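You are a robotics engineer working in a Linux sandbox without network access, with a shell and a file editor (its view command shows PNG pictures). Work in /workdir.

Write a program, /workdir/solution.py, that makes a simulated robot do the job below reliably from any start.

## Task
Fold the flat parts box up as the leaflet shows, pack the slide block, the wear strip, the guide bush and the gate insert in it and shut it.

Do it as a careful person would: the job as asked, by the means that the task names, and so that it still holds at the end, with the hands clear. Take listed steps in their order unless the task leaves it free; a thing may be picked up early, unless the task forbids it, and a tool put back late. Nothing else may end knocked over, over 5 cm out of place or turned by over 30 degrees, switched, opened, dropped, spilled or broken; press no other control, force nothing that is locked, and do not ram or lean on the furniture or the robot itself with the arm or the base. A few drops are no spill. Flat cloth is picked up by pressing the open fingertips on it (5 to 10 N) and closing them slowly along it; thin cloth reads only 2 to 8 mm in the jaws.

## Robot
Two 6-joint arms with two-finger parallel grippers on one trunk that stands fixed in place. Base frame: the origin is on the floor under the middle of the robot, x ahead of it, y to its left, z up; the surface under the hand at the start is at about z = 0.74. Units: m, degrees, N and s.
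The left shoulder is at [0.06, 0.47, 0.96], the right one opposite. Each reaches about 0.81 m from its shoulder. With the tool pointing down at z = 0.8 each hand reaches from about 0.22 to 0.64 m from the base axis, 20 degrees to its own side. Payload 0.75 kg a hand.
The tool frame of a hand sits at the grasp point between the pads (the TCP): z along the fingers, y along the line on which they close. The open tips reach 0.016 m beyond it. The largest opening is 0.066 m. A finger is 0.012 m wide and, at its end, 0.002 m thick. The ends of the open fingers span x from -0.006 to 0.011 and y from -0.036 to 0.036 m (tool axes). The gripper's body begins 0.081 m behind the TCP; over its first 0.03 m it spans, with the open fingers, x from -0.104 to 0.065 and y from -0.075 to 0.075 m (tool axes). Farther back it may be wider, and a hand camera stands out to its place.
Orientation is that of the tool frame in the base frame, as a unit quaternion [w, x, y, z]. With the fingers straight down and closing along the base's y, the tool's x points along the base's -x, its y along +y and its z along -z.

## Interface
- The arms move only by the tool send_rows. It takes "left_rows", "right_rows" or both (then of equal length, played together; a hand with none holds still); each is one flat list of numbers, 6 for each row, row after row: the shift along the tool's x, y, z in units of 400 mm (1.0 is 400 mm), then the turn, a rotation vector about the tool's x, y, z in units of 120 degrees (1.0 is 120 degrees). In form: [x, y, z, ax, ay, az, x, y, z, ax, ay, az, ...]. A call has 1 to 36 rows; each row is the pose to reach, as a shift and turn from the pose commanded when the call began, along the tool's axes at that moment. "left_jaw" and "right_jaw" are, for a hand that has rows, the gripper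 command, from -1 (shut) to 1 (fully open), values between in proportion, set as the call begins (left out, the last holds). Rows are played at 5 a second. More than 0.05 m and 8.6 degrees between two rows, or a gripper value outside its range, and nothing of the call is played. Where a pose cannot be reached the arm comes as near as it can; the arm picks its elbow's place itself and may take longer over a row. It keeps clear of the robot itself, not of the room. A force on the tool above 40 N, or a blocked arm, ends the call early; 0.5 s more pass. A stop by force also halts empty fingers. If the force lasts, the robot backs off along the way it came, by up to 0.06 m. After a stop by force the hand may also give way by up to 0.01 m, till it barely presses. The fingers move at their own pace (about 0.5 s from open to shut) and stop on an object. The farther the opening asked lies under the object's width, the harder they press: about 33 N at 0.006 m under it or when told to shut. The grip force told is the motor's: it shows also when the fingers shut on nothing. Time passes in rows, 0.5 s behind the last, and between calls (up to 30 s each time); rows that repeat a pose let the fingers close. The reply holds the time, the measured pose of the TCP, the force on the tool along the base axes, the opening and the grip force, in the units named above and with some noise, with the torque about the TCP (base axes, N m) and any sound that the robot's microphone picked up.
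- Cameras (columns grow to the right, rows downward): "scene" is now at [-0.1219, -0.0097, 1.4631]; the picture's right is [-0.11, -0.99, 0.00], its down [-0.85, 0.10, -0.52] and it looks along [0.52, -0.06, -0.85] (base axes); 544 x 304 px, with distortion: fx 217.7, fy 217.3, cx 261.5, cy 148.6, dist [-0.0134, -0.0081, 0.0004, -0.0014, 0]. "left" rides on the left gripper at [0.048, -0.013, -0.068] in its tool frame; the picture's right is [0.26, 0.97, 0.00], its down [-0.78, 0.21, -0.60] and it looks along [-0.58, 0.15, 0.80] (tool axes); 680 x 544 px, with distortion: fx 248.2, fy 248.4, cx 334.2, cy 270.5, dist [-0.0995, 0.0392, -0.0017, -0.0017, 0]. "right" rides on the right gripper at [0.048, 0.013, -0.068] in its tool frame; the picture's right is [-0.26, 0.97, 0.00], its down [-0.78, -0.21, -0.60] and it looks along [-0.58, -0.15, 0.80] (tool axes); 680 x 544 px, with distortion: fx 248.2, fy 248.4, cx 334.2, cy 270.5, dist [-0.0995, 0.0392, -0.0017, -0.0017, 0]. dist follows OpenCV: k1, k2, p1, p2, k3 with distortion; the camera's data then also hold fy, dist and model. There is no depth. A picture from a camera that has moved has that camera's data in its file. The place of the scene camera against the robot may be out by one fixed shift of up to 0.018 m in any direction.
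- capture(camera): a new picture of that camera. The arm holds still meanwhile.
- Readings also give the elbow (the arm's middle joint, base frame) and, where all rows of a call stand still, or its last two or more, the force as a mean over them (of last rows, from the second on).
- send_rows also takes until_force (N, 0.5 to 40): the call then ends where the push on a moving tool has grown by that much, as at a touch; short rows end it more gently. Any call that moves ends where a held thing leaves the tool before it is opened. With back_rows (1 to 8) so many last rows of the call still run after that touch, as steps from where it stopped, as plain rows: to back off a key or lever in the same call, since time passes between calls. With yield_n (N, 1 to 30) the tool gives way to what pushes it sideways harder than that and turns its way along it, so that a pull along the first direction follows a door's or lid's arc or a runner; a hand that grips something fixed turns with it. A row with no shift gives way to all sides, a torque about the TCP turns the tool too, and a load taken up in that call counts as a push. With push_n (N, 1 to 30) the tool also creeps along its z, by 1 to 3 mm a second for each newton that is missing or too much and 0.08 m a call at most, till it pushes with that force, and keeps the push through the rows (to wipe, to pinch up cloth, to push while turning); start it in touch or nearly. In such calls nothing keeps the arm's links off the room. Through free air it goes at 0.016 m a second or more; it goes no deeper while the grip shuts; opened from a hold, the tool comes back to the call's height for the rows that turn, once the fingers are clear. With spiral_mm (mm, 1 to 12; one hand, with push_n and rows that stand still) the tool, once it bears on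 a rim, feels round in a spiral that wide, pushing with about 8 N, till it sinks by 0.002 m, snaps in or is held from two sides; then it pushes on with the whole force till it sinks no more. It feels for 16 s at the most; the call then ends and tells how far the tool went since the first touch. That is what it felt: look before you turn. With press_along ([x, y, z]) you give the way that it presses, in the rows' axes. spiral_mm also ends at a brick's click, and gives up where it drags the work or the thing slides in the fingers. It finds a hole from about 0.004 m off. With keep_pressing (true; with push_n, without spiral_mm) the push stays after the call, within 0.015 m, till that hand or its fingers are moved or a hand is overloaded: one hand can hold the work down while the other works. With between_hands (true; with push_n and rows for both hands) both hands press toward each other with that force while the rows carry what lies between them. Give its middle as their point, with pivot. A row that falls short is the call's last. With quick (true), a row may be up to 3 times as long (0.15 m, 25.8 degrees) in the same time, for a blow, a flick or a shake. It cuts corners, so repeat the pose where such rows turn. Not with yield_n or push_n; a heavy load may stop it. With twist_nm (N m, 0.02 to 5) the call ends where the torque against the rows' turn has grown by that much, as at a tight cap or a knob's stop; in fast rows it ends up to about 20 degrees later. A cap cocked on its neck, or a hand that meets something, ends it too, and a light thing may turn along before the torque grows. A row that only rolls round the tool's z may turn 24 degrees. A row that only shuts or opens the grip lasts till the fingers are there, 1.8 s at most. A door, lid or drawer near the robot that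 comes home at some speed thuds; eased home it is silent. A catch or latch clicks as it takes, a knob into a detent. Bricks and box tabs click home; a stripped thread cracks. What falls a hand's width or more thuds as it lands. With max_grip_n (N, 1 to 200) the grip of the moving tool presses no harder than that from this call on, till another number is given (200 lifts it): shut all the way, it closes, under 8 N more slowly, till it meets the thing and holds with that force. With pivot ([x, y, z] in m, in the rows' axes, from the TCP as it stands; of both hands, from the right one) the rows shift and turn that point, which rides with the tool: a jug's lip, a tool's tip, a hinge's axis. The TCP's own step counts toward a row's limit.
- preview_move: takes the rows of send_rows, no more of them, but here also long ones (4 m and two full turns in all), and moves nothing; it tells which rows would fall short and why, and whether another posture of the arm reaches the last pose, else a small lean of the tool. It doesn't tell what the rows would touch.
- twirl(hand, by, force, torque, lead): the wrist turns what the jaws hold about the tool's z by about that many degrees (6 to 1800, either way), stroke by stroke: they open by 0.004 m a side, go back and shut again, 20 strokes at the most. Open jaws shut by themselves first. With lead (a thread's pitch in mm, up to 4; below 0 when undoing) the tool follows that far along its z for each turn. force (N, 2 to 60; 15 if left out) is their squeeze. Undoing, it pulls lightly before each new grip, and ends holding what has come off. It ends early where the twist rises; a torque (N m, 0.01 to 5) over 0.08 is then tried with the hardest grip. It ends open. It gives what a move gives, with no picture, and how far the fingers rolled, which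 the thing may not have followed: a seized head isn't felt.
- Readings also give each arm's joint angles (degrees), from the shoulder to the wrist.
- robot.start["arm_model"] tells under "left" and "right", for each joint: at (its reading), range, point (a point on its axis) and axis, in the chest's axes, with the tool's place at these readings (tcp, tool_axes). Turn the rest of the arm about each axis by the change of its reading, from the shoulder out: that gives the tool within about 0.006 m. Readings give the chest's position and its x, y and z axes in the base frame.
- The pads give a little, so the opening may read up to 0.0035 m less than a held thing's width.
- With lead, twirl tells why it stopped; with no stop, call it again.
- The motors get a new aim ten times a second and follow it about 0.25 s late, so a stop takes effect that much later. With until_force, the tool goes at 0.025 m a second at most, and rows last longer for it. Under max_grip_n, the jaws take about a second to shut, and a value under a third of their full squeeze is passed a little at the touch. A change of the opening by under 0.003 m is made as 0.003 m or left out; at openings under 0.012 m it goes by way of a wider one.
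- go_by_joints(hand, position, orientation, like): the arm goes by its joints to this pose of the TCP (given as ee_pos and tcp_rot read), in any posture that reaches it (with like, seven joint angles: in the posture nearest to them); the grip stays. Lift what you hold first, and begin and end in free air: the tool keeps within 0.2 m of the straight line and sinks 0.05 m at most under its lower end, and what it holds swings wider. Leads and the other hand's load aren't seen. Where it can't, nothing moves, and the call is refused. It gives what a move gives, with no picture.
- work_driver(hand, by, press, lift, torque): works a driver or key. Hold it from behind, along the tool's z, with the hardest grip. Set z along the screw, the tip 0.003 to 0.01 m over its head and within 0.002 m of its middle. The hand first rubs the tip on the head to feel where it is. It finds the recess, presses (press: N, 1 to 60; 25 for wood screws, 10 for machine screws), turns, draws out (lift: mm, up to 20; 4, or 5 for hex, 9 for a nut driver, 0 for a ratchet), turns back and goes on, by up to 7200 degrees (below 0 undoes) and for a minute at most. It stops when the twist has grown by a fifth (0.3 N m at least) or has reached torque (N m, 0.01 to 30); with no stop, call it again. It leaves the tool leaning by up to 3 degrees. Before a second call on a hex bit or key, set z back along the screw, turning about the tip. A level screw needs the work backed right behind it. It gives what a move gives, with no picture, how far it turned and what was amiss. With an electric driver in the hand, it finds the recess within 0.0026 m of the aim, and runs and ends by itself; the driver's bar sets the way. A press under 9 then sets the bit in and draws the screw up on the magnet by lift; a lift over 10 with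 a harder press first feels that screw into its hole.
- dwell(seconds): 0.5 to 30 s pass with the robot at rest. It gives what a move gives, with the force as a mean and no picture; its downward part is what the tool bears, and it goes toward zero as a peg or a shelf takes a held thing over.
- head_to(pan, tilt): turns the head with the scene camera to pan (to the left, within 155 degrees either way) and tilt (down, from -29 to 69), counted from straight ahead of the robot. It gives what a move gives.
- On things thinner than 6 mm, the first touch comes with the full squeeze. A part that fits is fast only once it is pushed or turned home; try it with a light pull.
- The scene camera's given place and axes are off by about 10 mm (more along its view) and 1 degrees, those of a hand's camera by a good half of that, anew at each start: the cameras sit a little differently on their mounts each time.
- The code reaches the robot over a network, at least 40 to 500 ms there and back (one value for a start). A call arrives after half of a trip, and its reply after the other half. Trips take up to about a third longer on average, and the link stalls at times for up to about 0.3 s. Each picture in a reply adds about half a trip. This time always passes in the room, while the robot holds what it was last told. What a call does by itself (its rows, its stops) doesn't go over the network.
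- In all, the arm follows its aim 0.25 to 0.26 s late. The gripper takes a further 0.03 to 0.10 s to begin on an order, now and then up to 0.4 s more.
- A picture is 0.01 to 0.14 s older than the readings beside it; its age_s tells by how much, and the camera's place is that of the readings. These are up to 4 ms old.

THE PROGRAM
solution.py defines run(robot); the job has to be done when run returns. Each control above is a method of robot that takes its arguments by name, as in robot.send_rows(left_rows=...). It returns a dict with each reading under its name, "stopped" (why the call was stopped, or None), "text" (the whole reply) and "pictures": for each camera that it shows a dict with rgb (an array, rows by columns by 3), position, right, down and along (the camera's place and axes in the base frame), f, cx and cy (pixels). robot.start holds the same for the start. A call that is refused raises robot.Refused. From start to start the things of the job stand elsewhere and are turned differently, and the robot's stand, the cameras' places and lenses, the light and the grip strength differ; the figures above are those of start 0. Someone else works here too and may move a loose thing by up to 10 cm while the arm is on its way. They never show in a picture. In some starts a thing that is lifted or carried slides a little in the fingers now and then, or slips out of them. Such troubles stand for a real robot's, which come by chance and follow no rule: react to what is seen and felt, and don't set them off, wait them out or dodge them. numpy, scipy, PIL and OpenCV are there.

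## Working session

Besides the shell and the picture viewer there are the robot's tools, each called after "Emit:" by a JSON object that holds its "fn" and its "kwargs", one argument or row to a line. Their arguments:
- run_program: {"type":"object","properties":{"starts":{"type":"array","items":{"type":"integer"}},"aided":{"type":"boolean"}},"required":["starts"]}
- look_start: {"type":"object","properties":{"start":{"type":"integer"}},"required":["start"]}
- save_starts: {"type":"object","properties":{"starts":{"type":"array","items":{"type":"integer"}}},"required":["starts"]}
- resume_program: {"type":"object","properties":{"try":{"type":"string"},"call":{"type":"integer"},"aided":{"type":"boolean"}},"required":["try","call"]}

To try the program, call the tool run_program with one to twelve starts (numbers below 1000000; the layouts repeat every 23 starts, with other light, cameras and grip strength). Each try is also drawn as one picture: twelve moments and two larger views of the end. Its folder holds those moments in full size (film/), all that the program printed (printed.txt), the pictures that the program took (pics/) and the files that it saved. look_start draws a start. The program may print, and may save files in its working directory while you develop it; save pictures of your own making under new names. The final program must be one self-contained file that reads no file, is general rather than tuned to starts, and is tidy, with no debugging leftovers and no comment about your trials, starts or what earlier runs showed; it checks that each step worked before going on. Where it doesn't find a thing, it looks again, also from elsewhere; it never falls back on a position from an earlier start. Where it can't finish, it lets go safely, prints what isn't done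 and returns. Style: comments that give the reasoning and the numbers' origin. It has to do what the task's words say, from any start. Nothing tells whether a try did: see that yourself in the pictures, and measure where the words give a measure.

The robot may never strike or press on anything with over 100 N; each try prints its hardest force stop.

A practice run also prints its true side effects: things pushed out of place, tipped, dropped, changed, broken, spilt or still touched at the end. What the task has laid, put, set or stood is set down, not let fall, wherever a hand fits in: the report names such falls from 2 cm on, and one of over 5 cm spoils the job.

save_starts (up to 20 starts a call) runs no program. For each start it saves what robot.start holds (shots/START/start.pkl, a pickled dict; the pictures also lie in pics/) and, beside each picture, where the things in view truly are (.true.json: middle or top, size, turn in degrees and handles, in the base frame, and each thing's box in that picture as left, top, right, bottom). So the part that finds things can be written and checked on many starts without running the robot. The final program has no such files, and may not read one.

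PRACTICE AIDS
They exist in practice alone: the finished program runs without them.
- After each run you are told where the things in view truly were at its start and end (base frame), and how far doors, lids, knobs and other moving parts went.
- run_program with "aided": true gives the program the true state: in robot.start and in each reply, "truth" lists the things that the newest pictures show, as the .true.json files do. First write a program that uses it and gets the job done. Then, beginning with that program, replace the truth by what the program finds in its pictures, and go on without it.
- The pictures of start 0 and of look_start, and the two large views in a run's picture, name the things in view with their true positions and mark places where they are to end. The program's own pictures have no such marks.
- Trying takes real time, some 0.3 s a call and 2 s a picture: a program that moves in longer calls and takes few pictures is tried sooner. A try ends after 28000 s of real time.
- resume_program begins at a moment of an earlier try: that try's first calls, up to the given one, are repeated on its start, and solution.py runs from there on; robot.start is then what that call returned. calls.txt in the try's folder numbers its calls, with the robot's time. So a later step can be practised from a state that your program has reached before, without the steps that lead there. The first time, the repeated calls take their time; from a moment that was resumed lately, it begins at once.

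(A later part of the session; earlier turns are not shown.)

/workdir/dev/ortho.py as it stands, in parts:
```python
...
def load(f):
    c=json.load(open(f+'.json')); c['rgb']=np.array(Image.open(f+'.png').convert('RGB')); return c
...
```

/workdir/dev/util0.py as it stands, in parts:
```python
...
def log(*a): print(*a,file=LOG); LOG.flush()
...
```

Emit:
{"fn": "run_program", "kwargs": {
  "starts": [0,1,6],
  "aided": true
}}

```text
start 0: the program ran to its end; ended at 92 s after 58 calls; force stops 0; side effects: none; picture: runs/013_start0/film.png
truly, at the start (base frame, m): flat parts box middle [0.352, -0.146, 0.741], turned -98.0 degrees; slide block middle [0.473, 0.059, 0.761], turned 160.0 degrees; flat parts box inside top [0.354, -0.146, 0.743], turned -98.0 degrees; wear strip middle [0.417, 0.172, 0.76], turned 160.0 degrees; guide bush middle [0.387, 0.091, 0.761], turned 160.0 degrees; gate insert middle [0.503, 0.14, 0.76], turned 160.0 degrees; flat parts box right side middle [0.336, -0.261, 0.741], turned to 0.0 degrees (shut 90.0, open 0.0); flat parts box back wall middle [0.448, -0.159, 0.741], turned to -0.0 degrees (shut 90.0, open 0.0); flat parts box right back ear middle [0.431, -0.274, 0.741], turned to 0.0 degrees (shut 90.0, open 0.0); flat parts box front wall middle [0.257, -0.132, 0.741], turned to -0.0 degrees (shut 90.0, open 0.0); flat parts box right front ear middle [0.239, -0.247, 0.741], turned to -0.0 degrees (shut 90.0, open 0.0); grey kit board middle [0.449, 0.123, 0.746], turned 160.0 degrees; flat parts box wall top middle [0.23, -0.128, 0.741], turned to -0.0 degrees (shut 90.0, open 0.0); flat parts box left side middle [0.369, -0.031, 0.741], turned to 0.0 degrees (shut 90.0, open 0.0); flat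 parts box lid middle [0.538, -0.172, 0.741], turned to 0.0 degrees (shut 90.0, open 0.0); flat parts box right lid wing middle [0.526, -0.277, 0.741], turned to 0.0 degrees (shut 90.0, open 0.0)
truly, at the end (base frame, m): flat parts box middle [0.352, -0.146, 0.741], turned -98.0 degrees; slide block middle [0.473, 0.059, 0.761], turned 160.0 degrees; flat parts box inside top [0.354, -0.146, 0.743], turned -98.0 degrees; wear strip middle [0.417, 0.172, 0.76], turned 160.0 degrees; guide bush middle [0.387, 0.091, 0.761], turned 160.0 degrees; gate insert middle [0.503, 0.14, 0.76], turned 160.0 degrees; flat parts box front wall middle [0.257, -0.132, 0.741], turned to -0.0 degrees (shut 90.0, open 0.0); flat parts box left side middle [0.369, -0.031, 0.741], turned to 0.0 degrees (shut 90.0, open 0.0); flat parts box wall top middle [0.23, -0.128, 0.741], turned to -0.0 degrees (shut 90.0, open 0.0); flat parts box left front ear middle [0.272, -0.017, 0.741], turned to -0.0 degrees (shut 90.0, open 0.0); flat parts box inner wall middle [0.202, -0.124, 0.741], turned to 0.0 degrees (shut 90.0, open 0.0); flat parts box back wall middle [0.448, -0.159, 0.741], turned to -0.0 degrees (shut 90.0, open 0.0); flat parts box left back ear middle [0.464, -0.045, 0.741], turned to 0.0 degrees (shut 90.0, open 0.0); flat parts box right side middle [0.336, -0.261, 0.741], turned to 0.0 degrees (shut 90.0, open 0.0); flat parts box right front ear middle [0.239, -0.247, 0.741], turned to -0.0 degrees (shut 90.0, open 0.0); flat parts box right back ear middle [0.431, -0.274, 0.741], turned to 0.0 degrees (shut 90.0, open 0.0)
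truly, parts that move: flat parts box right side turns from 90 (shut) to 0 (open) degrees: 0 at the start, 0 to 0 on the way, 0 at the end; flat parts box back wall turns from 90 (shut) to 0 (open) degrees: -0 at the start, -0 to -0 on the way, -0 at the end; flat parts box right back ear turns from 90 (shut) to 0 (open) degrees: 0 at the start, 0 to 0 on the way, 0 at the end; flat parts box front wall turns from 90 (shut) to 0 (open) degrees: -0 at the start, -0 to -0 on the way, -0 at the end; flat parts box right front ear turns from 90 (shut) to 0 (open) degrees: -0 at the start, -0 to -0 on the way, -0 at the end; flat parts box wall top turns from 90 (shut) to 0 (open) degrees: -0 at the start, -0 to -0 on the way, -0 at the end; flat parts box left side turns from 90 (shut) to 0 (open) degrees: 0 at the start, 0 to 0 on the way, 0 at the end; flat parts box lid turns from 90 (shut) to 0 (open) degrees: 0 at the start, 0 to 0 on the way, 0 at the end

start 1: the program ran to its end; ended at 110 s after 58 calls; force stops 0; side effects: none; picture: runs/013_start1/film.png
truly, at the start (base frame, m): flat parts box middle [0.305, -0.108, 0.741], turned -106.0 degrees; slide block middle [0.406, 0.195, 0.761], turned -115.0 degrees; flat parts box inside top [0.306, -0.109, 0.743], turned -106.0 degrees; wear strip middle [0.289, 0.149, 0.76], turned -115.0 degrees; guide bush middle [0.367, 0.112, 0.761], turned -115.0 degrees; gate insert middle [0.328, 0.232, 0.76], turned -115.0 degrees; flat parts box left side middle [0.338, 0.003, 0.741], turned to 0.0 degrees (shut 90.0, open 0.0); flat parts box left back ear middle [0.429, -0.024, 0.741], turned to 0.0 degrees (shut 90.0, open 0.0); flat parts box back wall middle [0.397, -0.136, 0.741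], turned to -0.0 degrees (shut 90.0, open 0.0); flat parts box left front ear middle [0.244, 0.031, 0.741], turned to -0.0 degrees (shut 90.0, open 0.0); flat parts box front wall middle [0.212, -0.081, 0.741], turned to -0.0 degrees (shut 90.0, open 0.0); grey kit board middle [0.34, 0.177, 0.746], turned -115.0 degrees; flat parts box left lid wing middle [0.517, -0.061, 0.741], turned to 0.0 degrees (shut 90.0, open 0.0); flat parts box lid middle [0.484, -0.161, 0.741], turned to -0.0 degrees (shut 90.0, open 0.0); flat parts box right side middle [0.272, -0.22, 0.741], turned to 0.0 degrees (shut 90.0, open 0.0); flat parts box right back ear middle [0.364, -0.247, 0.741], turned to 0.0 degrees (shut 90.0, open 0.0)
truly, at the end (base frame, m): flat parts box middle [0.305, -0.108, 0.741], turned -106.0 degrees; slide block middle [0.406, 0.195, 0.761], turned -115.0 degrees; flat parts box inside top [0.306, -0.109, 0.743], turned -106.0 degrees; wear strip middle [0.289, 0.149, 0.76], turned -115.0 degrees; guide bush middle [0.367, 0.112, 0.761], turned -115.0 degrees; gate insert middle [0.328, 0.232, 0.76], turned -115.0 degrees; flat parts box left side middle [0.338, 0.003, 0.741], turned to 0.0 degrees (shut 90.0, open 0.0); flat parts box back wall middle [0.397, -0.136, 0.741], turned to -0.0 degrees (shut 90.0, open 0.0); flat parts box left back ear middle [0.429, -0.024, 0.741], turned to 0.0 degrees (shut 90.0, open 0.0); flat parts box front wall middle [0.212, -0.081, 0.741], turned to -0.0 degrees (shut 90.0, open 0.0); flat parts box left front ear middle [0.244, 0.031, 0.741], turned to -0.0 degrees (shut 90.0, open 0.0); flat parts box wall top middle [0.186, -0.073, 0.741], turned to -0.0 degrees (shut 90.0, open 0.0); flat parts box right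 side middle [0.272, -0.22, 0.741], turned to 0.0 degrees (shut 90.0, open 0.0); flat parts box lid middle [0.484, -0.161, 0.741], turned to -0.0 degrees (shut 90.0, open 0.0); flat parts box right back ear middle [0.364, -0.247, 0.741], turned to 0.0 degrees (shut 90.0, open 0.0); flat parts box left lid wing middle [0.517, -0.061, 0.741], turned to 0.0 degrees (shut 90.0, open 0.0)
truly, parts that move: flat parts box left side turns from 90 (shut) to 0 (open) degrees: 0 at the start, 0 to 0 on the way, 0 at the end; flat parts box left back ear turns from 90 (shut) to 0 (open) degrees: 0 at the start, 0 to 0 on the way, 0 at the end; flat parts box back wall turns from 90 (shut) to 0 (open) degrees: -0 at the start, -0 to -0 on the way, -0 at the end; flat parts box left front ear turns from 90 (shut) to 0 (open) degrees: -0 at the start, -0 to -0 on the way, -0 at the end; flat parts box front wall turns from 90 (shut) to 0 (open) degrees: -0 at the start, -0 to -0 on the way, -0 at the end; flat parts box left lid wing turns from 90 (shut) to 0 (open) degrees: 0 at the start, 0 to 0 on the way, 0 at the end; flat parts box lid turns from 90 (shut) to 0 (open) degrees: -0 at the start, -0 to -0 on the way, -0 at the end; flat parts box right side turns from 90 (shut) to 0 (open) degrees: 0 at the start, 0 to 0 on the way, 0 at the end

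start 6: the program ran to its end; ended at 89 s after 58 calls; force stops 0; side effects: none; picture: runs/013_start6/film.png
truly, at the start (base frame, m): flat parts box middle [0.327, -0.175, 0.741], turned -97.0 degrees; slide block middle [0.417, 0.053, 0.761], turned -180.0 degrees; flat parts box inside top [0.328, -0.176, 0.743], turned -97.0 degrees; wear strip middle [0.325, 0.14, 0.76], turned -180.0 degrees; guide bush middle [0.325, 0.053, 0.761], turned -180.0 degrees; gate insert middle [0.417, 0.14, 0.76], turned -180.0 degrees; grey kit board middle [0.372, 0.105, 0.746], turned -180.0 degrees; flat parts box back wall middle [0.422, -0.187, 0.741], turned to -0.0 degrees (shut 90.0, open 0.0); flat parts box right side middle [0.313, -0.291, 0.741], turned to 0.0 degrees (shut 90.0, open 0.0); flat parts box right back ear middle [0.408, -0.302, 0.741], turned to 0.0 degrees (shut 90.0, open 0.0); flat parts box front wall middle [0.231, -0.164, 0.741], turned to -0.0 degrees (shut 90.0, open 0.0); flat parts box left side middle [0.34, -0.06, 0.741], turned to 0.0 degrees (shut 90.0, open 0.0); flat parts box lid middle [0.512, -0.198, 0.741], turned to 0.0 degrees (shut 90.0, open 0.0); flat parts box left back ear middle [0.435, -0.072, 0.741], turned to 0.0 degrees (shut 90.0, open 0.0); flat parts box wall top middle [0.203, -0.161, 0.741], turned to -0.0 degrees (shut 90.0, open 0.0); flat parts box right front ear middle [0.216, -0.279, 0.741], turned to -0.0 degrees (shut 90.0, open 0.0)
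truly, at the end (base frame, m): flat parts box middle [0.327, -0.175, 0.741], turned -97.0 degrees; slide block middle [0.417, 0.053, 0.761], turned -180.0 degrees; flat parts box inside top [0.328, -0.176, 0.743], turned -97.0 degrees; wear strip middle [0.325, 0.14, 0.76], turned -180.0 degrees; guide bush middle [0.325, 0.053, 0.761], turned -180.0 degrees; gate insert middle [0.417, 0.14, 0.76], turned -180.0 degrees; flat parts box left side middle [0.34, -0.06, 0.741], turned to 0.0 degrees (shut 90.0, open 0.0); flat parts box left back ear middle [0.435, -0.072, 0.741], turned to 0.0 degrees (shut 90.0, open 0.0); flat parts box back wall middle [0.422, -0.187, 0.741], turned to -0.0 degrees (shut 90.0, open 0.0); flat parts box left front ear middle [0.244, -0.049, 0.741], turned to -0.0 degrees (shut 90.0, open 0.0); flat parts box left lid wing middle [0.528, -0.093, 0.741], turned to 0.0 degrees (shut 90.0, open 0.0); grey kit board middle [0.372, 0.105, 0.746], turned -180.0 degrees; flat parts box front wall middle [0.231, -0.164, 0.741], turned to -0.0 degrees (shut 90.0, open 0.0); flat parts box lid middle [0.512, -0.198, 0.741], turned to 0.0 degrees (shut 90.0, open 0.0); flat parts box wall top middle [0.203, -0.161, 0.741], turned to -0.0 degrees (shut 90.0, open 0.0); flat parts box inner wall middle [0.176, -0.157, 0.741], turned to -0.0 degrees (shut 90.0, open 0.0)
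truly, parts that move: flat parts box back wall turns from 90 (shut) to 0 (open) degrees: -0 at the start, -0 to -0 on the way, -0 at the end; flat parts box right side turns from 90 (shut) to 0 (open) degrees: 0 at the start, 0 to 0 on the way, 0 at the end; flat parts box right back ear turns from 90 (shut) to 0 (open) degrees: 0 at the start, 0 to 0 on the way, 0 at the end; flat parts box front wall turns from 90 (shut) to 0 (open) degrees: -0 at the start, -0 to -0 on the way, -0 at the end; flat parts box left side turns from 90 (shut) to 0 (open) degrees: 0 at the start, 0 to 0 on the way, 0 at the end; flat parts box lid turns from 90 (shut) to 0 (open) degrees: 0 at the start, 0 to 0 on the way, 0 at the end; flat parts box left back ear turns from 90 (shut) to 0 (open) degrees: 0 at the start, 0 to 0 on the way, 0 at the end; flat parts box wall top turns from 90 (shut) to 0 (open) degrees: -0 at the start, -0 to -0 on the way, -0 at the end
```

```bash
cd /workdir; ls runs; ls -la --time-style=full-iso runs/01[345]*/cal.pkl runs/01[345]*/film.png; df -h /workdir | tail -1
```

```text
003_start0
004_start0
005_start0
006_start0
007_start0
008_start0
009_start0
010_start0
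011_start0
012_start0
013_start0
013_start1
013_start6
-rw-r--r-- 1 agent agent 31098529 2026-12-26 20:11:13.762354691 +0000 runs/013_start0/cal.pkl
-rw-r--r-- 1 agent agent  1157204 1970-01-01 00:00:00.000000000 +0000 runs/013_start0/film.png
-rw-r--r-- 1 agent agent 31098529 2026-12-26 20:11:26.778354107 +0000 runs/013_start1/cal.pkl
-rw-r--r-- 1 agent agent  1277748 1970-01-01 00:00:00.000000000 +0000 runs/013_start1/film.png
-rw-r--r-- 1 agent agent 31098529 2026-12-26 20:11:15.054354633 +0000 runs/013_start6/cal.pkl
-rw-r--r-- 1 agent agent  1196165 1970-01-01 00:00:00.000000000 +0000 runs/013_start6/film.png
/dev/vda        252G  1.7G   80G   2% /
```

```bash
mkdir -p /workdir/src; cd /workdir; cat > src/a_head.py <<'E'
import numpy as np
import cv2
from scipy.ndimage import map_coordinates
from scipy.spatial.transform import Rotation

MM = 0.001
DEG = np.pi / 180
X, Y, Z = np.eye(3)
TABLE = 0.74


class GiveUp(Exception):
    """A step cannot be finished; the text says which."""


# ---------------------------------------------------------------- rigid motions
def unit(v):
    v = np.asarray(v, float)
    return v / np.linalg.norm(v)


def turn(rotvec):
    """Rotation matrix of a rotation vector (Rodrigues)."""
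    x, y, z = rotvec
    a = (x * x + y * y + z * z) ** 0.5
    if a < 1e-12:
        return np.eye(3)
    K = np.array([[0, -z, y], [z, 0, -x], [-y, x, 0]]) / a
    return np.eye(3) + np.sin(a) * K + (1 - np.cos(a)) * K @ K


def rotvec_of(R):
    return Rotation.from_matrix(R).as_rotvec()


def pose(R=None, p=(0, 0, 0)):
    T = np.eye(4)
    T[:3, :3] = np.eye(3) if R is None else R
    T[:3, 3] = p
    return T


def inverse(T):
    return pose(T[:3, :3].T, -T[:3, :3].T @ T[:3, 3])


def carry(T, points):
    return np.asarray(points, float) @ T[:3, :3].T + T[:3, 3]


def nudge(v):
    """Pose of a small shift v[:3] and turn v[3:]."""
    return pose(turn(v[3:]), v[:3])


def about(point, rotvec):
    """Turn about an axis through a point."""
    R = turn(rotvec)
    return pose(R, point - R @ point)


def axes(z, y):
    """Tool axes with the fingers along z, closing as nearly along y as that allows."""
    z = unit(z)
    y = unit(y - z * np.dot(y, z))
    return np.column_stack([np.cross(y, z), y, z])


def wrap(angle):
    return (angle + np.pi) % (2 * np.pi) - np.pi


def least_squares(residuals, x, steps=4, h=1e-5):
    """Gauss-Newton; returns the solution and its covariance."""
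    x = np.array(x, float)
    for _ in range(steps):
        r = residuals(x)
        J = np.column_stack([(residuals(x + h * e) - r) / h for e in np.eye(len(x))])
        covariance = np.linalg.inv(J.T @ J)
        x -= covariance @ J.T @ r
    return x, covariance

E
cat > src/b_box.py <<'E'

# ---------------------------------------------------------------- the box
# Box axes: origin on the table under the floor's middle, X to the box's right, Y toward the
# lid. The die-cut outline (mm) was measured on rectified pictures of the flat blank.
CARD = 2.8 * MM


def both_sides(points):
    """Whole outline from its right half."""
    return points + [(-x, y) for x, y in points[::-1]]


# name: parent, direction away from the crease, the crease's distance along it, convex pieces
PANELS = {
    "floor": (None, None, 0, [both_sides([(91.4, -71.4), (91.4, 71.4)])]),
    "front": ("floor", -Y, 71.4, [both_sides([(91.4, -120.4), (91.4, -71.4)])]),
    "top": ("front", -Y, 120.4, [both_sides([(87, -127.4), (87, -120.4)])]),
    "inner": ("top", -Y, 127.4, [both_sides([(84, -172.5), (87, -127.4)])] + [
        [(s * 34, -175.4), (s * 66, -175.4), (s * 68, -172.5), (s * 32, -172.5)] for s in (1, -1)]),
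    "back": ("floor", Y, 71.4, [both_sides([(91.4, 71.4), (91.4, 120.4)])]),
    "lid": ("back", Y, 120.4, [both_sides([(87, 120.4), (87, 253.2)])]),
    "flap": ("lid", Y, 253.2, [both_sides([(81, 253.2), (71, 294)])]),
}
SIDES = {"right": 1, "left": -1}
for _name, _s in SIDES.items():
    for _panel, _parent, _out, _crease, _outline in (
        ("side", "floor", _s * X, 91.4, [(91.4, -68), (141, -68), (141, 68), (91.4, 68)]),
        ("front ear", _name + " side", -Y, 68,
         [(93.5, -126.5), (128.5, -126.5), (139, -107), (139, -68), (93.5, -68)]),
        ("back ear", _name + " side", Y, 68,
         [(94.5, 68), (139, 68), (139, 104), (129, 123.5), (94.5, 123.5)]),
        ("wing", "lid", _s * X, 87,
         [(87, 125), (96, 128), (106, 137), (116, 152), (126, 171), (126, 231), (87, 247)]),
    ):
        PANELS[f"{_name} {_panel}"] = (_parent, _out, _crease, [[(_s * x, y) for x, y in _outline]])
CREASES = list(PANELS)[1:]
SLOTS = [[(s * 32, -66.5), (s * 68, -66.5), (s * 68, -62.5), (s * 32, -62.5)] for s in (1, -1)]


def crease_line(name):
    """A point on a crease and its axis in the flat blank; a positive turn folds inward."""
    _, out, distance, _ = PANELS[name]
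    return out * distance * MM + Z * CARD / 2, np.cross(out, Z)


class Box:
    """Where the box stands and how far each crease is folded (radians)."""

    def __init__(self, x, y, yaw, folds=None):
        self.x, self.y, self.yaw = x, y, yaw
        self.folds = dict.fromkeys(CREASES, 0.0)
        self.folds.update(folds or {})

    def changed(self, folds=None, shift=(0, 0, 0)):
        return Box(self.x + shift[0], self.y + shift[1], self.yaw + shift[2], {**self.folds, **(folds or {})})

    @property
    def frame(self):
        return pose(turn(Z * self.yaw), (self.x, self.y, TABLE))

    def panel_poses(self):
        """For each panel, the motion that takes flat-blank coordinates to the base frame."""
        poses = {"floor": self.frame}
        for name in CREASES:
            point, axis = crease_line(name)
            poses[name] = poses[PANELS[name][0]] @ about(point, axis * self.folds[name])
        return poses


def anticlockwise(outline):
    P = np.array(outline, float) * MM
    Q = np.roll(P, -1, 0)
    return P if np.sum(P[:, 0] * Q[:, 1] - P[:, 1] * Q[:, 0]) > 0 else P[::-1]


def prism(outline):
    """Planes n.p <= d of a convex piece of card; the first is its white face, the second its brown one."""
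    P = anticlockwise(outline)
    E = np.roll(P, -1, 0) - P
    N = np.column_stack([E[:, 1], -E[:, 0], 0 * E[:, 0]]) / np.linalg.norm(E, axis=1)[:, None]
    return np.vstack([Z, -Z, N]), np.r_[CARD, 0, np.sum(N[:, :2] * P, 1)]


def rim_points(outlines, spacing=4 * MM):
    """Points on both rims of the cut edges, with the edge's direction."""
    points, directions = [], []
    for outline in outlines:
        P = anticlockwise(outline)
        for a, b in zip(P, np.roll(P, -1, 0)):
            n = max(1, int(np.linalg.norm(b - a) / spacing))
            for z in (CARD, 0):
                points += [np.r_[a + (b - a) * (k + 0.5) / n, z] for k in range(n)]
                directions += [np.r_[unit(b - a), 0]] * n
    return np.array(points), np.array(directions)


PRISMS = [(name, *prism(piece)) for name in PANELS for piece in PANELS[name][3]]
RIMS = {name: rim_points(PANELS[name][3] + (SLOTS if name == "floor" else [])) for name in PANELS}
NOTHING, WHITE, BROWN, CUT = range(4)


def cast_rays(poses, origin, rays):
    """What each ray from the origin meets first on the box, and how far away."""
    kind = np.full(len(rays), NOTHING)
    depth = np.full(len(rays), np.inf)
    for name, normals, offsets in PRISMS:
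        T = poses[name]
        o, d = T[:3, :3].T @ (origin - T[:3, 3]), rays @ T[:3, :3]
        rate = d @ normals.T
        rate[np.abs(rate) < 1e-9] = 1e-9
        t = (offsets - normals @ o) / rate
        entries = np.where(rate < 0, t, -np.inf)
        entry, leave = entries.max(1), np.where(rate > 0, t, np.inf).min(1)
        hit = (entry < leave) & (entry > 0) & (entry < depth)
        face = np.minimum(entries.argmax(1), 2) + 1
        if name == "floor":
            at = (o + d * np.where(hit, entry, 0)[:, None]) / MM
            (x0, y0), _, (x1, y1), _ = SLOTS[0]
            face[(np.abs(at[:, 0]) > x0) & (np.abs(at[:, 0]) < x1) & (at[:, 1] > y0) & (at[:, 1] < y1)] = CUT
        kind[hit], depth[hit] = face[hit], entry[hit]
    return kind, depth

E
cat > src/c_view.py <<'E'

# ---------------------------------------------------------------- pictures
class View:
    """One picture with its lens and its camera's pose (x right, y down, z along)."""

    def __init__(self, picture):
        self.rgb = np.asarray(picture["rgb"])
        self.focal = np.array([picture["f"], picture.get("fy", picture["f"])])
        self.centre = np.array([picture["cx"], picture["cy"]])
        self.dist = np.array(picture.get("dist", np.zeros(5)), float)
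        R = np.column_stack([picture["right"], picture["down"], picture["along"]])
        self.camera = pose(Rotation.from_matrix(R).as_matrix(), picture["position"])
        smooth = cv2.GaussianBlur(self.rgb.astype(np.float32), (0, 0), 0.7)
        # The card's white face is twice as bright in blue as the wood, its own brown back or its
        # cut edge, whatever the colour cast; so the blue channel carries its outline.
        self.blue = smooth[..., 2]
        # The robot is black: wide dark patches hide the scene and their borders are no card edges.
        brightness = smooth.max(2)
        dark = (brightness < 0.36 * np.percentile(brightness, 92)).astype(np.uint8)
        dark = cv2.morphologyEx(dark, cv2.MORPH_OPEN, np.ones((9, 9), np.uint8))
        self.hidden = cv2.dilate(dark, np.ones((7, 7), np.uint8)) > 0

    def distort(self, xy):
        k1, k2, p1, p2, k3 = self.dist
        x, y = xy[..., 0], xy[..., 1]
        r2 = x * x + y * y
        gain = 1 + r2 * (k1 + r2 * (k2 + r2 * k3))
        return np.stack([x * gain + 2 * p1 * x * y + p2 * (r2 + 2 * x * x),
                         y * gain + 2 * p2 * x * y + p1 * (r2 + 2 * y * y)], -1)

    def project(self, points, camera=None):
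        """Pixels of base-frame points; points behind the camera land far outside the picture."""
        camera = self.camera if camera is None else camera
        c = (np.asarray(points, float) - camera[:3, 3]) @ camera[:3, :3]
        xy = np.clip(c[..., :2] / np.maximum(c[..., 2:], 1e-4), -4, 4)
        return np.where(c[..., 2:] > 1e-4, self.distort(xy) * self.focal + self.centre, -1e4)

    def rays(self, pixels, camera=None):
        camera = self.camera if camera is None else camera
        aim = (np.asarray(pixels, float) - self.centre) / self.focal
        xy = aim.copy()
        for _ in range(25):
            xy += 0.6 * (aim - self.distort(xy))
        d = np.concatenate([xy, np.ones_like(xy[..., :1])], -1)
        return d / np.linalg.norm(d, axis=-1, keepdims=True) @ camera[:3, :3].T

    def shows(self, pixels, border=3):
        """Which pixels lie in the picture and are not covered by the robot."""
        h, w = self.hidden.shape
        u, v = pixels[..., 0], pixels[..., 1]
        inside = (u >= border) & (v >= border) & (u < w - 1 - border) & (v < h - 1 - border)
        return inside & ~self.hidden[np.clip(v + 0.5, 0, h - 1).astype(int), np.clip(u + 0.5, 0, w - 1).astype(int)]

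    def sample(self, image, pixels):
        return map_coordinates(image, [pixels[..., 1], pixels[..., 0]], order=1, mode="nearest")


class Outline:
    """The borders of the white face that a view should show for a supposed box."""

    def __init__(self, view, box):
        self.view = view
        poses = box.panel_poses()
        self.panel = np.concatenate([[k] * len(RIMS[name][0]) for k, name in enumerate(PANELS)])
        self.local = np.vstack([RIMS[name][0] for name in PANELS])
        points = np.vstack([carry(poses[name], RIMS[name][0]) for name in PANELS])
        along = np.vstack([RIMS[name][1] @ poses[name][:3, :3].T for name in PANELS])
        self.pixels = view.project(points)
        tangent = view.project(points + along * 0.2 * MM) - self.pixels
        self.normals = tangent[:, ::-1] * [1, -1] / (np.linalg.norm(tangent, axis=1)[:, None] + 1e-9)
        self.range = np.linalg.norm(points - view.camera[:3, 3], axis=1)
        self.keep(view.shows(self.pixels))
        beside = np.vstack([self.pixels - 0.4 * self.normals, self.pixels + 0.4 * self.normals])
        kind, depth = cast_rays(poses, view.camera[:3, 3], view.rays(beside))
        kind, depth = kind.reshape(2, -1), depth.reshape(2, -1)
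        self.normals[kind[1] == WHITE] *= -1
        self.keep(((kind[0] == WHITE) != (kind[1] == WHITE)) & (depth.min(0) > self.range - 3 * MM))

    def keep(self, chosen):
        for field in ("panel", "local", "pixels", "normals", "range"):
            setattr(self, field, getattr(self, field)[chosen])

    def predicted(self, poses, camera):
        T = np.array([poses[name] for name in PANELS])[self.panel]
        return self.view.project(np.einsum("nij,nj->ni", T[:, :3, :3], self.local) + T[:, :3, 3], camera)

    def snap(self, reach):
        """Move each point along its normal to the best bright-to-dark step within reach pixels."""
        steps = np.arange(-reach - 1.5, reach + 1.6, 0.5)
        lines = self.pixels[:, None] + steps[:, None] * self.normals[:, None]
        aside = (self.normals[:, ::-1] * [1, -1])[:, None]
        level = sum(self.view.sample(self.view.blue, lines + k * aside) for k in (-1, 0, 1)) / 3
        drop = level[:, :-4] - level[:, 4:]
        contrast = drop / (level[:, :-4] + 10)
        merit = drop * np.exp(-0.5 * (steps[2:-2] / (reach + 1)) ** 2) * self.view.shows(lines[:, 2:-2], 1)
        peak = (drop[:, 1:-1] >= drop[:, :-2]) & (drop[:, 1:-1] >= drop[:, 2:])
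        best = np.where(peak, merit[:, 1:-1], -1).argmax(1) + 1
        rows = np.arange(len(best))
        a, b, c = (drop[rows, best + k] for k in (-1, 0, 1))
        self.offset = steps[best + 2] + 0.25 * np.clip((a - c) / np.minimum(a - 2 * b + c, -1e-6), -1, 1)
        self.found = (contrast[rows, best] > 0.09) & (merit[rows, best] > 0) & peak[rows, best - 1]
        self.targets = self.pixels + self.offset[:, None] * self.normals

    def misfit(self, poses, camera):
        return np.sum((self.predicted(poses, camera) - self.targets) * self.normals, 1) * self.found

E
cat > dev/fit0.py <<'E'
import glob,pickle,sys
for f in sorted(glob.glob('/workdir/src/[abc]_*.py')): exec(open(f).read())
np.set_printoptions(precision=1,suppress=True,linewidth=200)
from PIL import Image
def coarse(v,box):
    o=Outline(v,box); L=cv2.GaussianBlur(np.log(v.blue+10),(0,0),2); best=(-9,None)
    pts=carry(box.frame,o.local)
    for dx in np.arange(-.03,.031,.005):
      for dy in np.arange(-.03,.031,.005):
        for da in np.radians([-6,-3,0,3,6]):
            u=v.project(carry(box.changed(shift=(dx,dy,da)).frame,o.local)); ok=v.shows(u)
            s=np.sum(np.clip(v.sample(L,u-4*o.normals)-v.sample(L,u+4*o.normals),-.5,.5)*ok)
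            if s>best[0]: best=(s,(dx,dy,da))
    v.camera=box.frame@inverse(box.changed(shift=best[1]).frame)@v.camera
def pnp(v,box,reaches=(20,14,9,6,4,3,2,2)):
    poses=box.panel_poses()
    for reach in reaches:
        o=Outline(v,box); o.snap(reach); x=np.zeros(6)
        for it in range(3):
            w=1/np.sqrt(1+(o.misfit(poses,v.camera@nudge(x))/(reach/3))**2)
            x,C=least_squares(lambda x:np.r_[o.misfit(poses,v.camera@nudge(x))*w,x[:3]/.01,x[3:]/.05],x,1)
        v.camera=v.camera@nudge(x)
    o=Outline(v,box); o.snap(2)
    return o,C
def draw(v,o,sc=1):
    im=cv2.resize(v.rgb,None,fx=sc,fy=sc,interpolation=cv2.INTER_CUBIC).copy()
    for u,f,d in zip(o.pixels,o.found,o.offset): cv2.circle(im,tuple(int(round(k)) for k in (u+.5)*sc-.5),1,(0,200,0) if f and abs(d)<1 else (255,0,0),-1)
    return im
E
cat > /tmp/t.py <<'E'
exec(open('/workdir/dev/fit0.py').read())
import time
ims=[]
for s in (0,1,6):
    D=pickle.load(open(f'/workdir/runs/013_start{s}/cal.pkl','rb'))
    for k,d in enumerate(D):
        v=View(d['pic']); o,B=d['box']; box=Box(o[0],o[1],np.arctan2(B[1,0],B[0,0])); c0=v.camera.copy()
        t=time.time(); coarse(v,box); ol,C=pnp(v,box); d['cam']=v.camera; d['C']=C; E=inverse(c0)@v.camera
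        d['good']=np.mean(ol.found&(abs(ol.offset)<1))
        if s==0 and k%3==0: print(d['h'],len(ol.found),'%.2f'%d['good'],E[:3,3]*1000,np.degrees(rotvec_of(E[:3,:3])),'%.1fs'%(time.time()-t))
        if k%7==0: ims.append(draw(v,ol))
    print(np.round([d['good']*100 for d in D]))
    pickle.dump(D,open(f'/tmp/cal{s}.pkl','wb'))
Image.fromarray(np.vstack([np.hstack(ims[i*4:i*4+4]) for i in range(3)])).resize((2040,1224)).save('/tmp/a.png')
E
python3 /tmp/t.py
```

```text
right 213 0.92 [-5.8  0.7  5.2] [ 1.4 -0.8  0.5] 0.4s
right 190 0.80 [-4.3 -5.3  5.8] [-1.9 -0.8 -0.1] 0.4s
right 373 0.75 [-9.7 -3.   5.8] [1.2 0.1 1.3] 0.6s
right 200 0.86 [ -0.5 -11.    3.5] [-3.1 -1.6  0.4] 0.4s
right 321 0.80 [-5.8 -1.8  2.1] [-0.4 -0.8 -0.2] 0.5s
right 184 0.85 [-5.6  1.2  6.1] [ 0.9 -0.9  0. ] 0.4s
left 308 0.49 [10.9 -4.3  3. ] [2.6 0.1 4.2] 0.5s
left 288 0.73 [ 4.1 -1.9  1.2] [3.1 1.4 4.2] 0.5s
left 222 0.87 [2.9 0.4 2.3] [-1.1  2.5  4.4] 0.4s
left 255 0.87 [  3.8 -10.4   9.9] [-6.8 -2.1  0.4] 0.5s
[92. 80. 81. 80. 78. 67. 75. 87. 74. 86. 85. 86. 80. 82. 84. 85. 70. 97. 49. 45. 82. 73. 49. 90. 87. 74. 90. 87.]
[81. 73. 64. 87. 78. 76. 82. 98. 94. 89. 72. 82. 87. 70. 78. 80. 82. 82. 71. 67. 97. 69. 73. 75. 76. 76. 78. 78.]
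[88. 69. 70. 73. 92. 73. 78. 77. 70. 87. 86. 68. 81. 82. 79. 89. 71. 73. 82. 80. 52. 72. 78. 81. 75. 36. 32. 79.]
```

View /tmp/a.png

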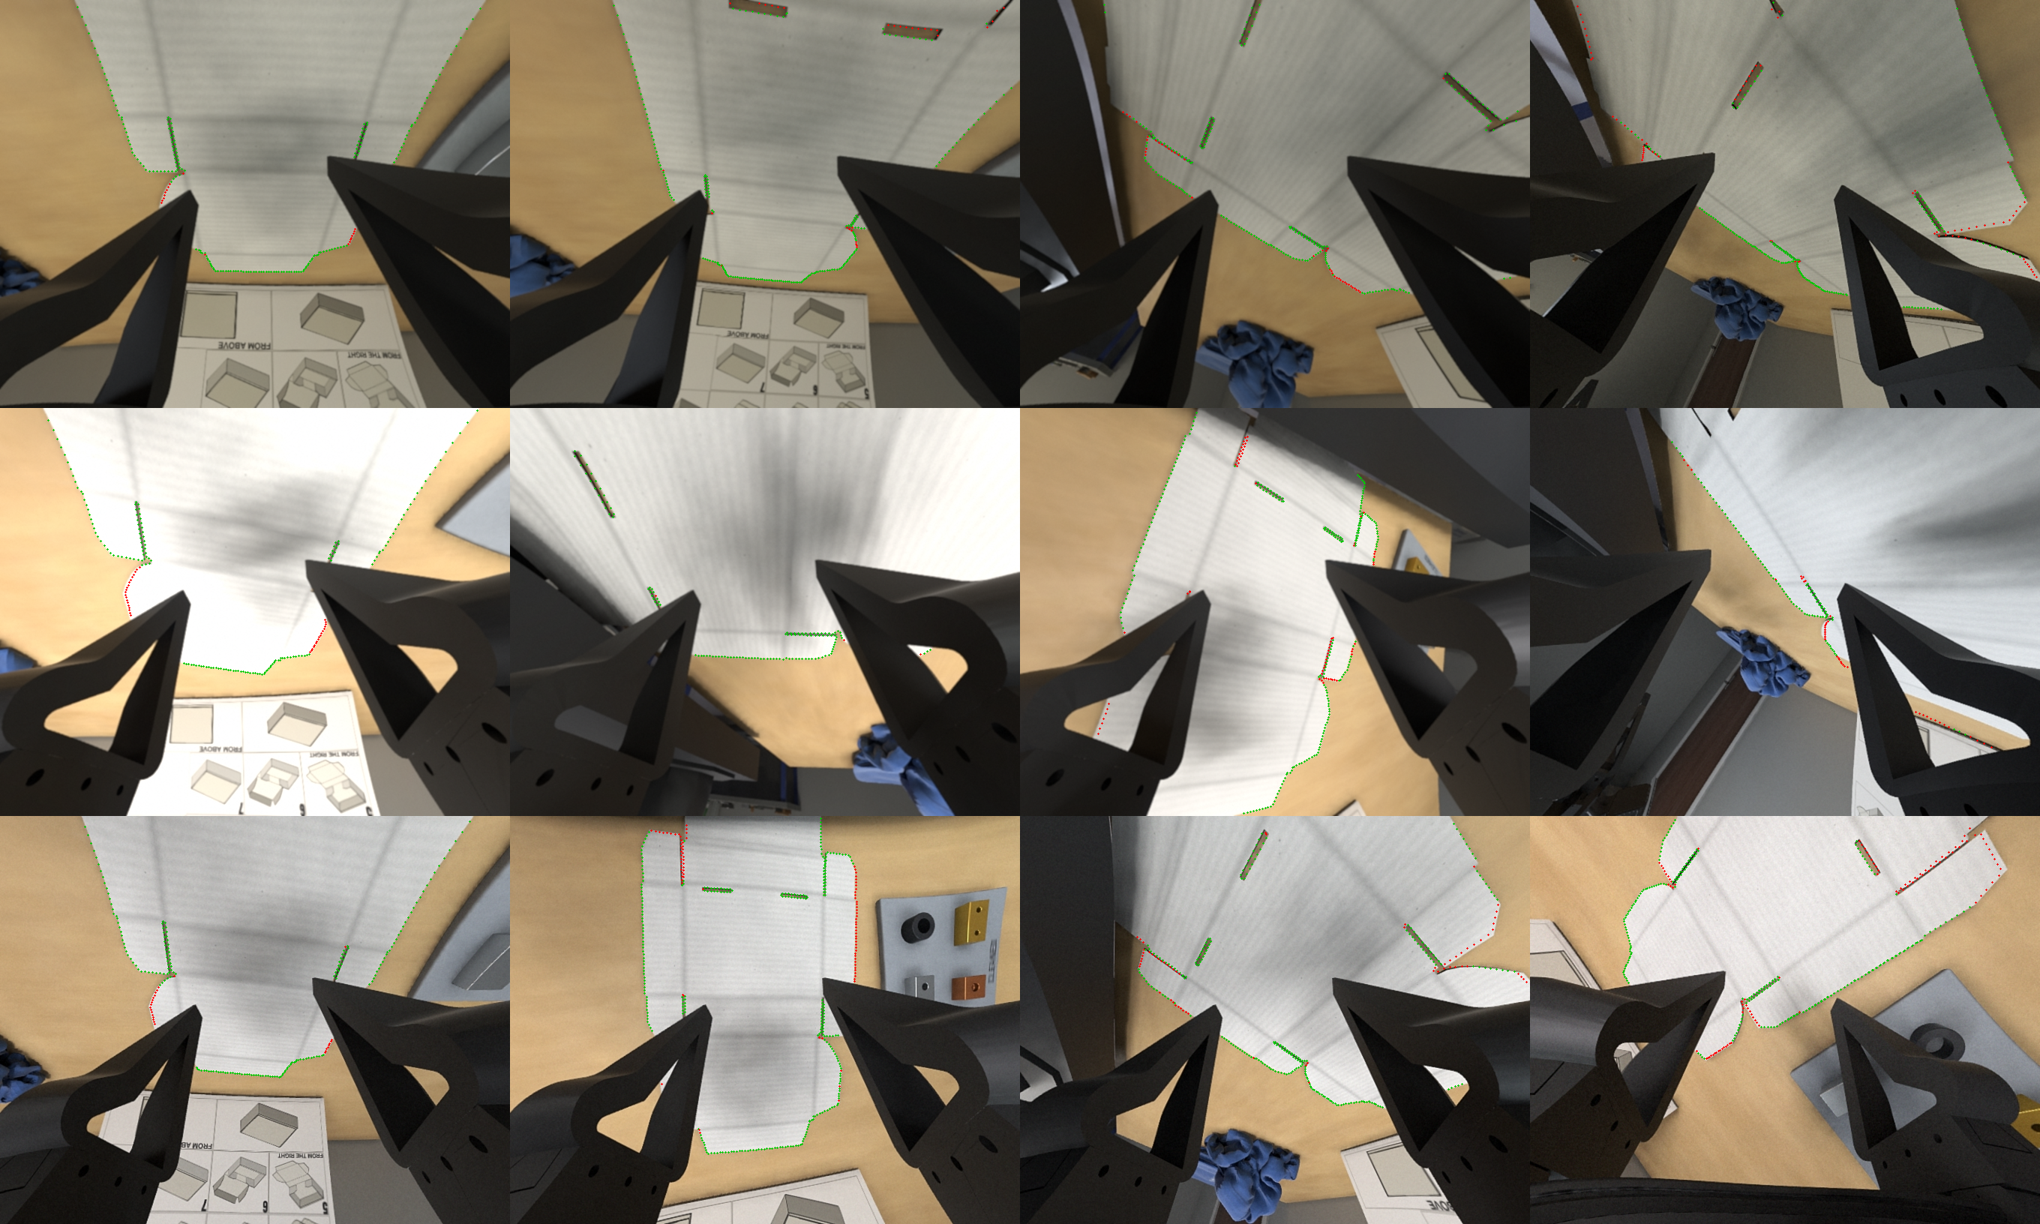

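```bash
cd /workdir; ls -la . src dev runs | head -100
```

```text
.:
total 44
drwxr-xr-x  8 agent agent 4096 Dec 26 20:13 .
drwxr-xr-x 22 root  root  4096 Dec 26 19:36 ..
drwxr-xr-x  2 agent agent 4096 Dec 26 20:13 dev
drwxr-xr-x  2 agent agent 4096 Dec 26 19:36 pics
drwxr-xr-x 15 agent agent 4096 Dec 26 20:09 runs
drwxr-xr-x 25 agent agent 4096 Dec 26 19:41 shots
-rw-r--r--  1 agent agent 6601 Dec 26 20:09 solution.py
drwxr-xr-x  2 agent agent 4096 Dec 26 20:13 src
drwxr-xr-x  3 agent agent 4096 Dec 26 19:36 start0

dev:
total 32
drwxr-xr-x 2 agent agent 4096 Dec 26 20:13 .
drwxr-xr-x 8 agent agent 4096 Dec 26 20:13 ..
-rw-r--r-- 1 agent agent 1884 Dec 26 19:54 base0.py
-rw-r--r-- 1 agent agent 1465 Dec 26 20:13 fit0.py
-rw-r--r-- 1 agent agent 2299 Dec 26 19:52 kin.py
-rw-r--r-- 1 agent agent  643 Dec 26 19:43 mont.py
-rw-r--r-- 1 agent agent  799 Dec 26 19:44 ortho.py
-rw-r--r-- 1 agent agent  868 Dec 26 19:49 util0.py

runs:
total 60
drwxr-xr-x 15 agent agent 4096 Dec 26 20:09 .
drwxr-xr-x  8 agent agent 4096 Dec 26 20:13 ..
drwxr-xr-x  4 agent agent 4096 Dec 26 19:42 003_start0
drwxr-xr-x  4 agent agent 4096 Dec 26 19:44 004_start0
drwxr-xr-x  4 agent agent 4096 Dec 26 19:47 005_start0
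drwxr-xr-x  4 agent agent 4096 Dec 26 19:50 006_start0
drwxr-xr-x  4 agent agent 4096 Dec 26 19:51 007_start0
drwxr-xr-x  4 agent agent 4096 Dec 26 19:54 008_start0
drwxr-xr-x  4 agent agent 4096 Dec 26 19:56 009_start0
drwxr-xr-x  4 agent agent 4096 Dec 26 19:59 010_start0
drwxr-xr-x  4 agent agent 4096 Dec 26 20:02 011_start0
drwxr-xr-x  4 agent agent 4096 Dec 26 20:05 012_start0
drwxr-xr-x  4 agent agent 4096 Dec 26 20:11 013_start0
drwxr-xr-x  4 agent agent 4096 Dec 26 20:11 013_start1
drwxr-xr-x  4 agent agent 4096 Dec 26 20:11 013_start6

src:
total 28
drwxr-xr-x 2 agent agent 4096 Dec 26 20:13 .
drwxr-xr-x 8 agent agent 4096 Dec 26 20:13 ..
-rw-r--r-- 1 agent agent 1981 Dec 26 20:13 a_head.py
-rw-r--r-- 1 agent agent 5371 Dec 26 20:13 b_box.py
-rw-r--r-- 1 agent agent 5943 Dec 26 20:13 c_view.py
```

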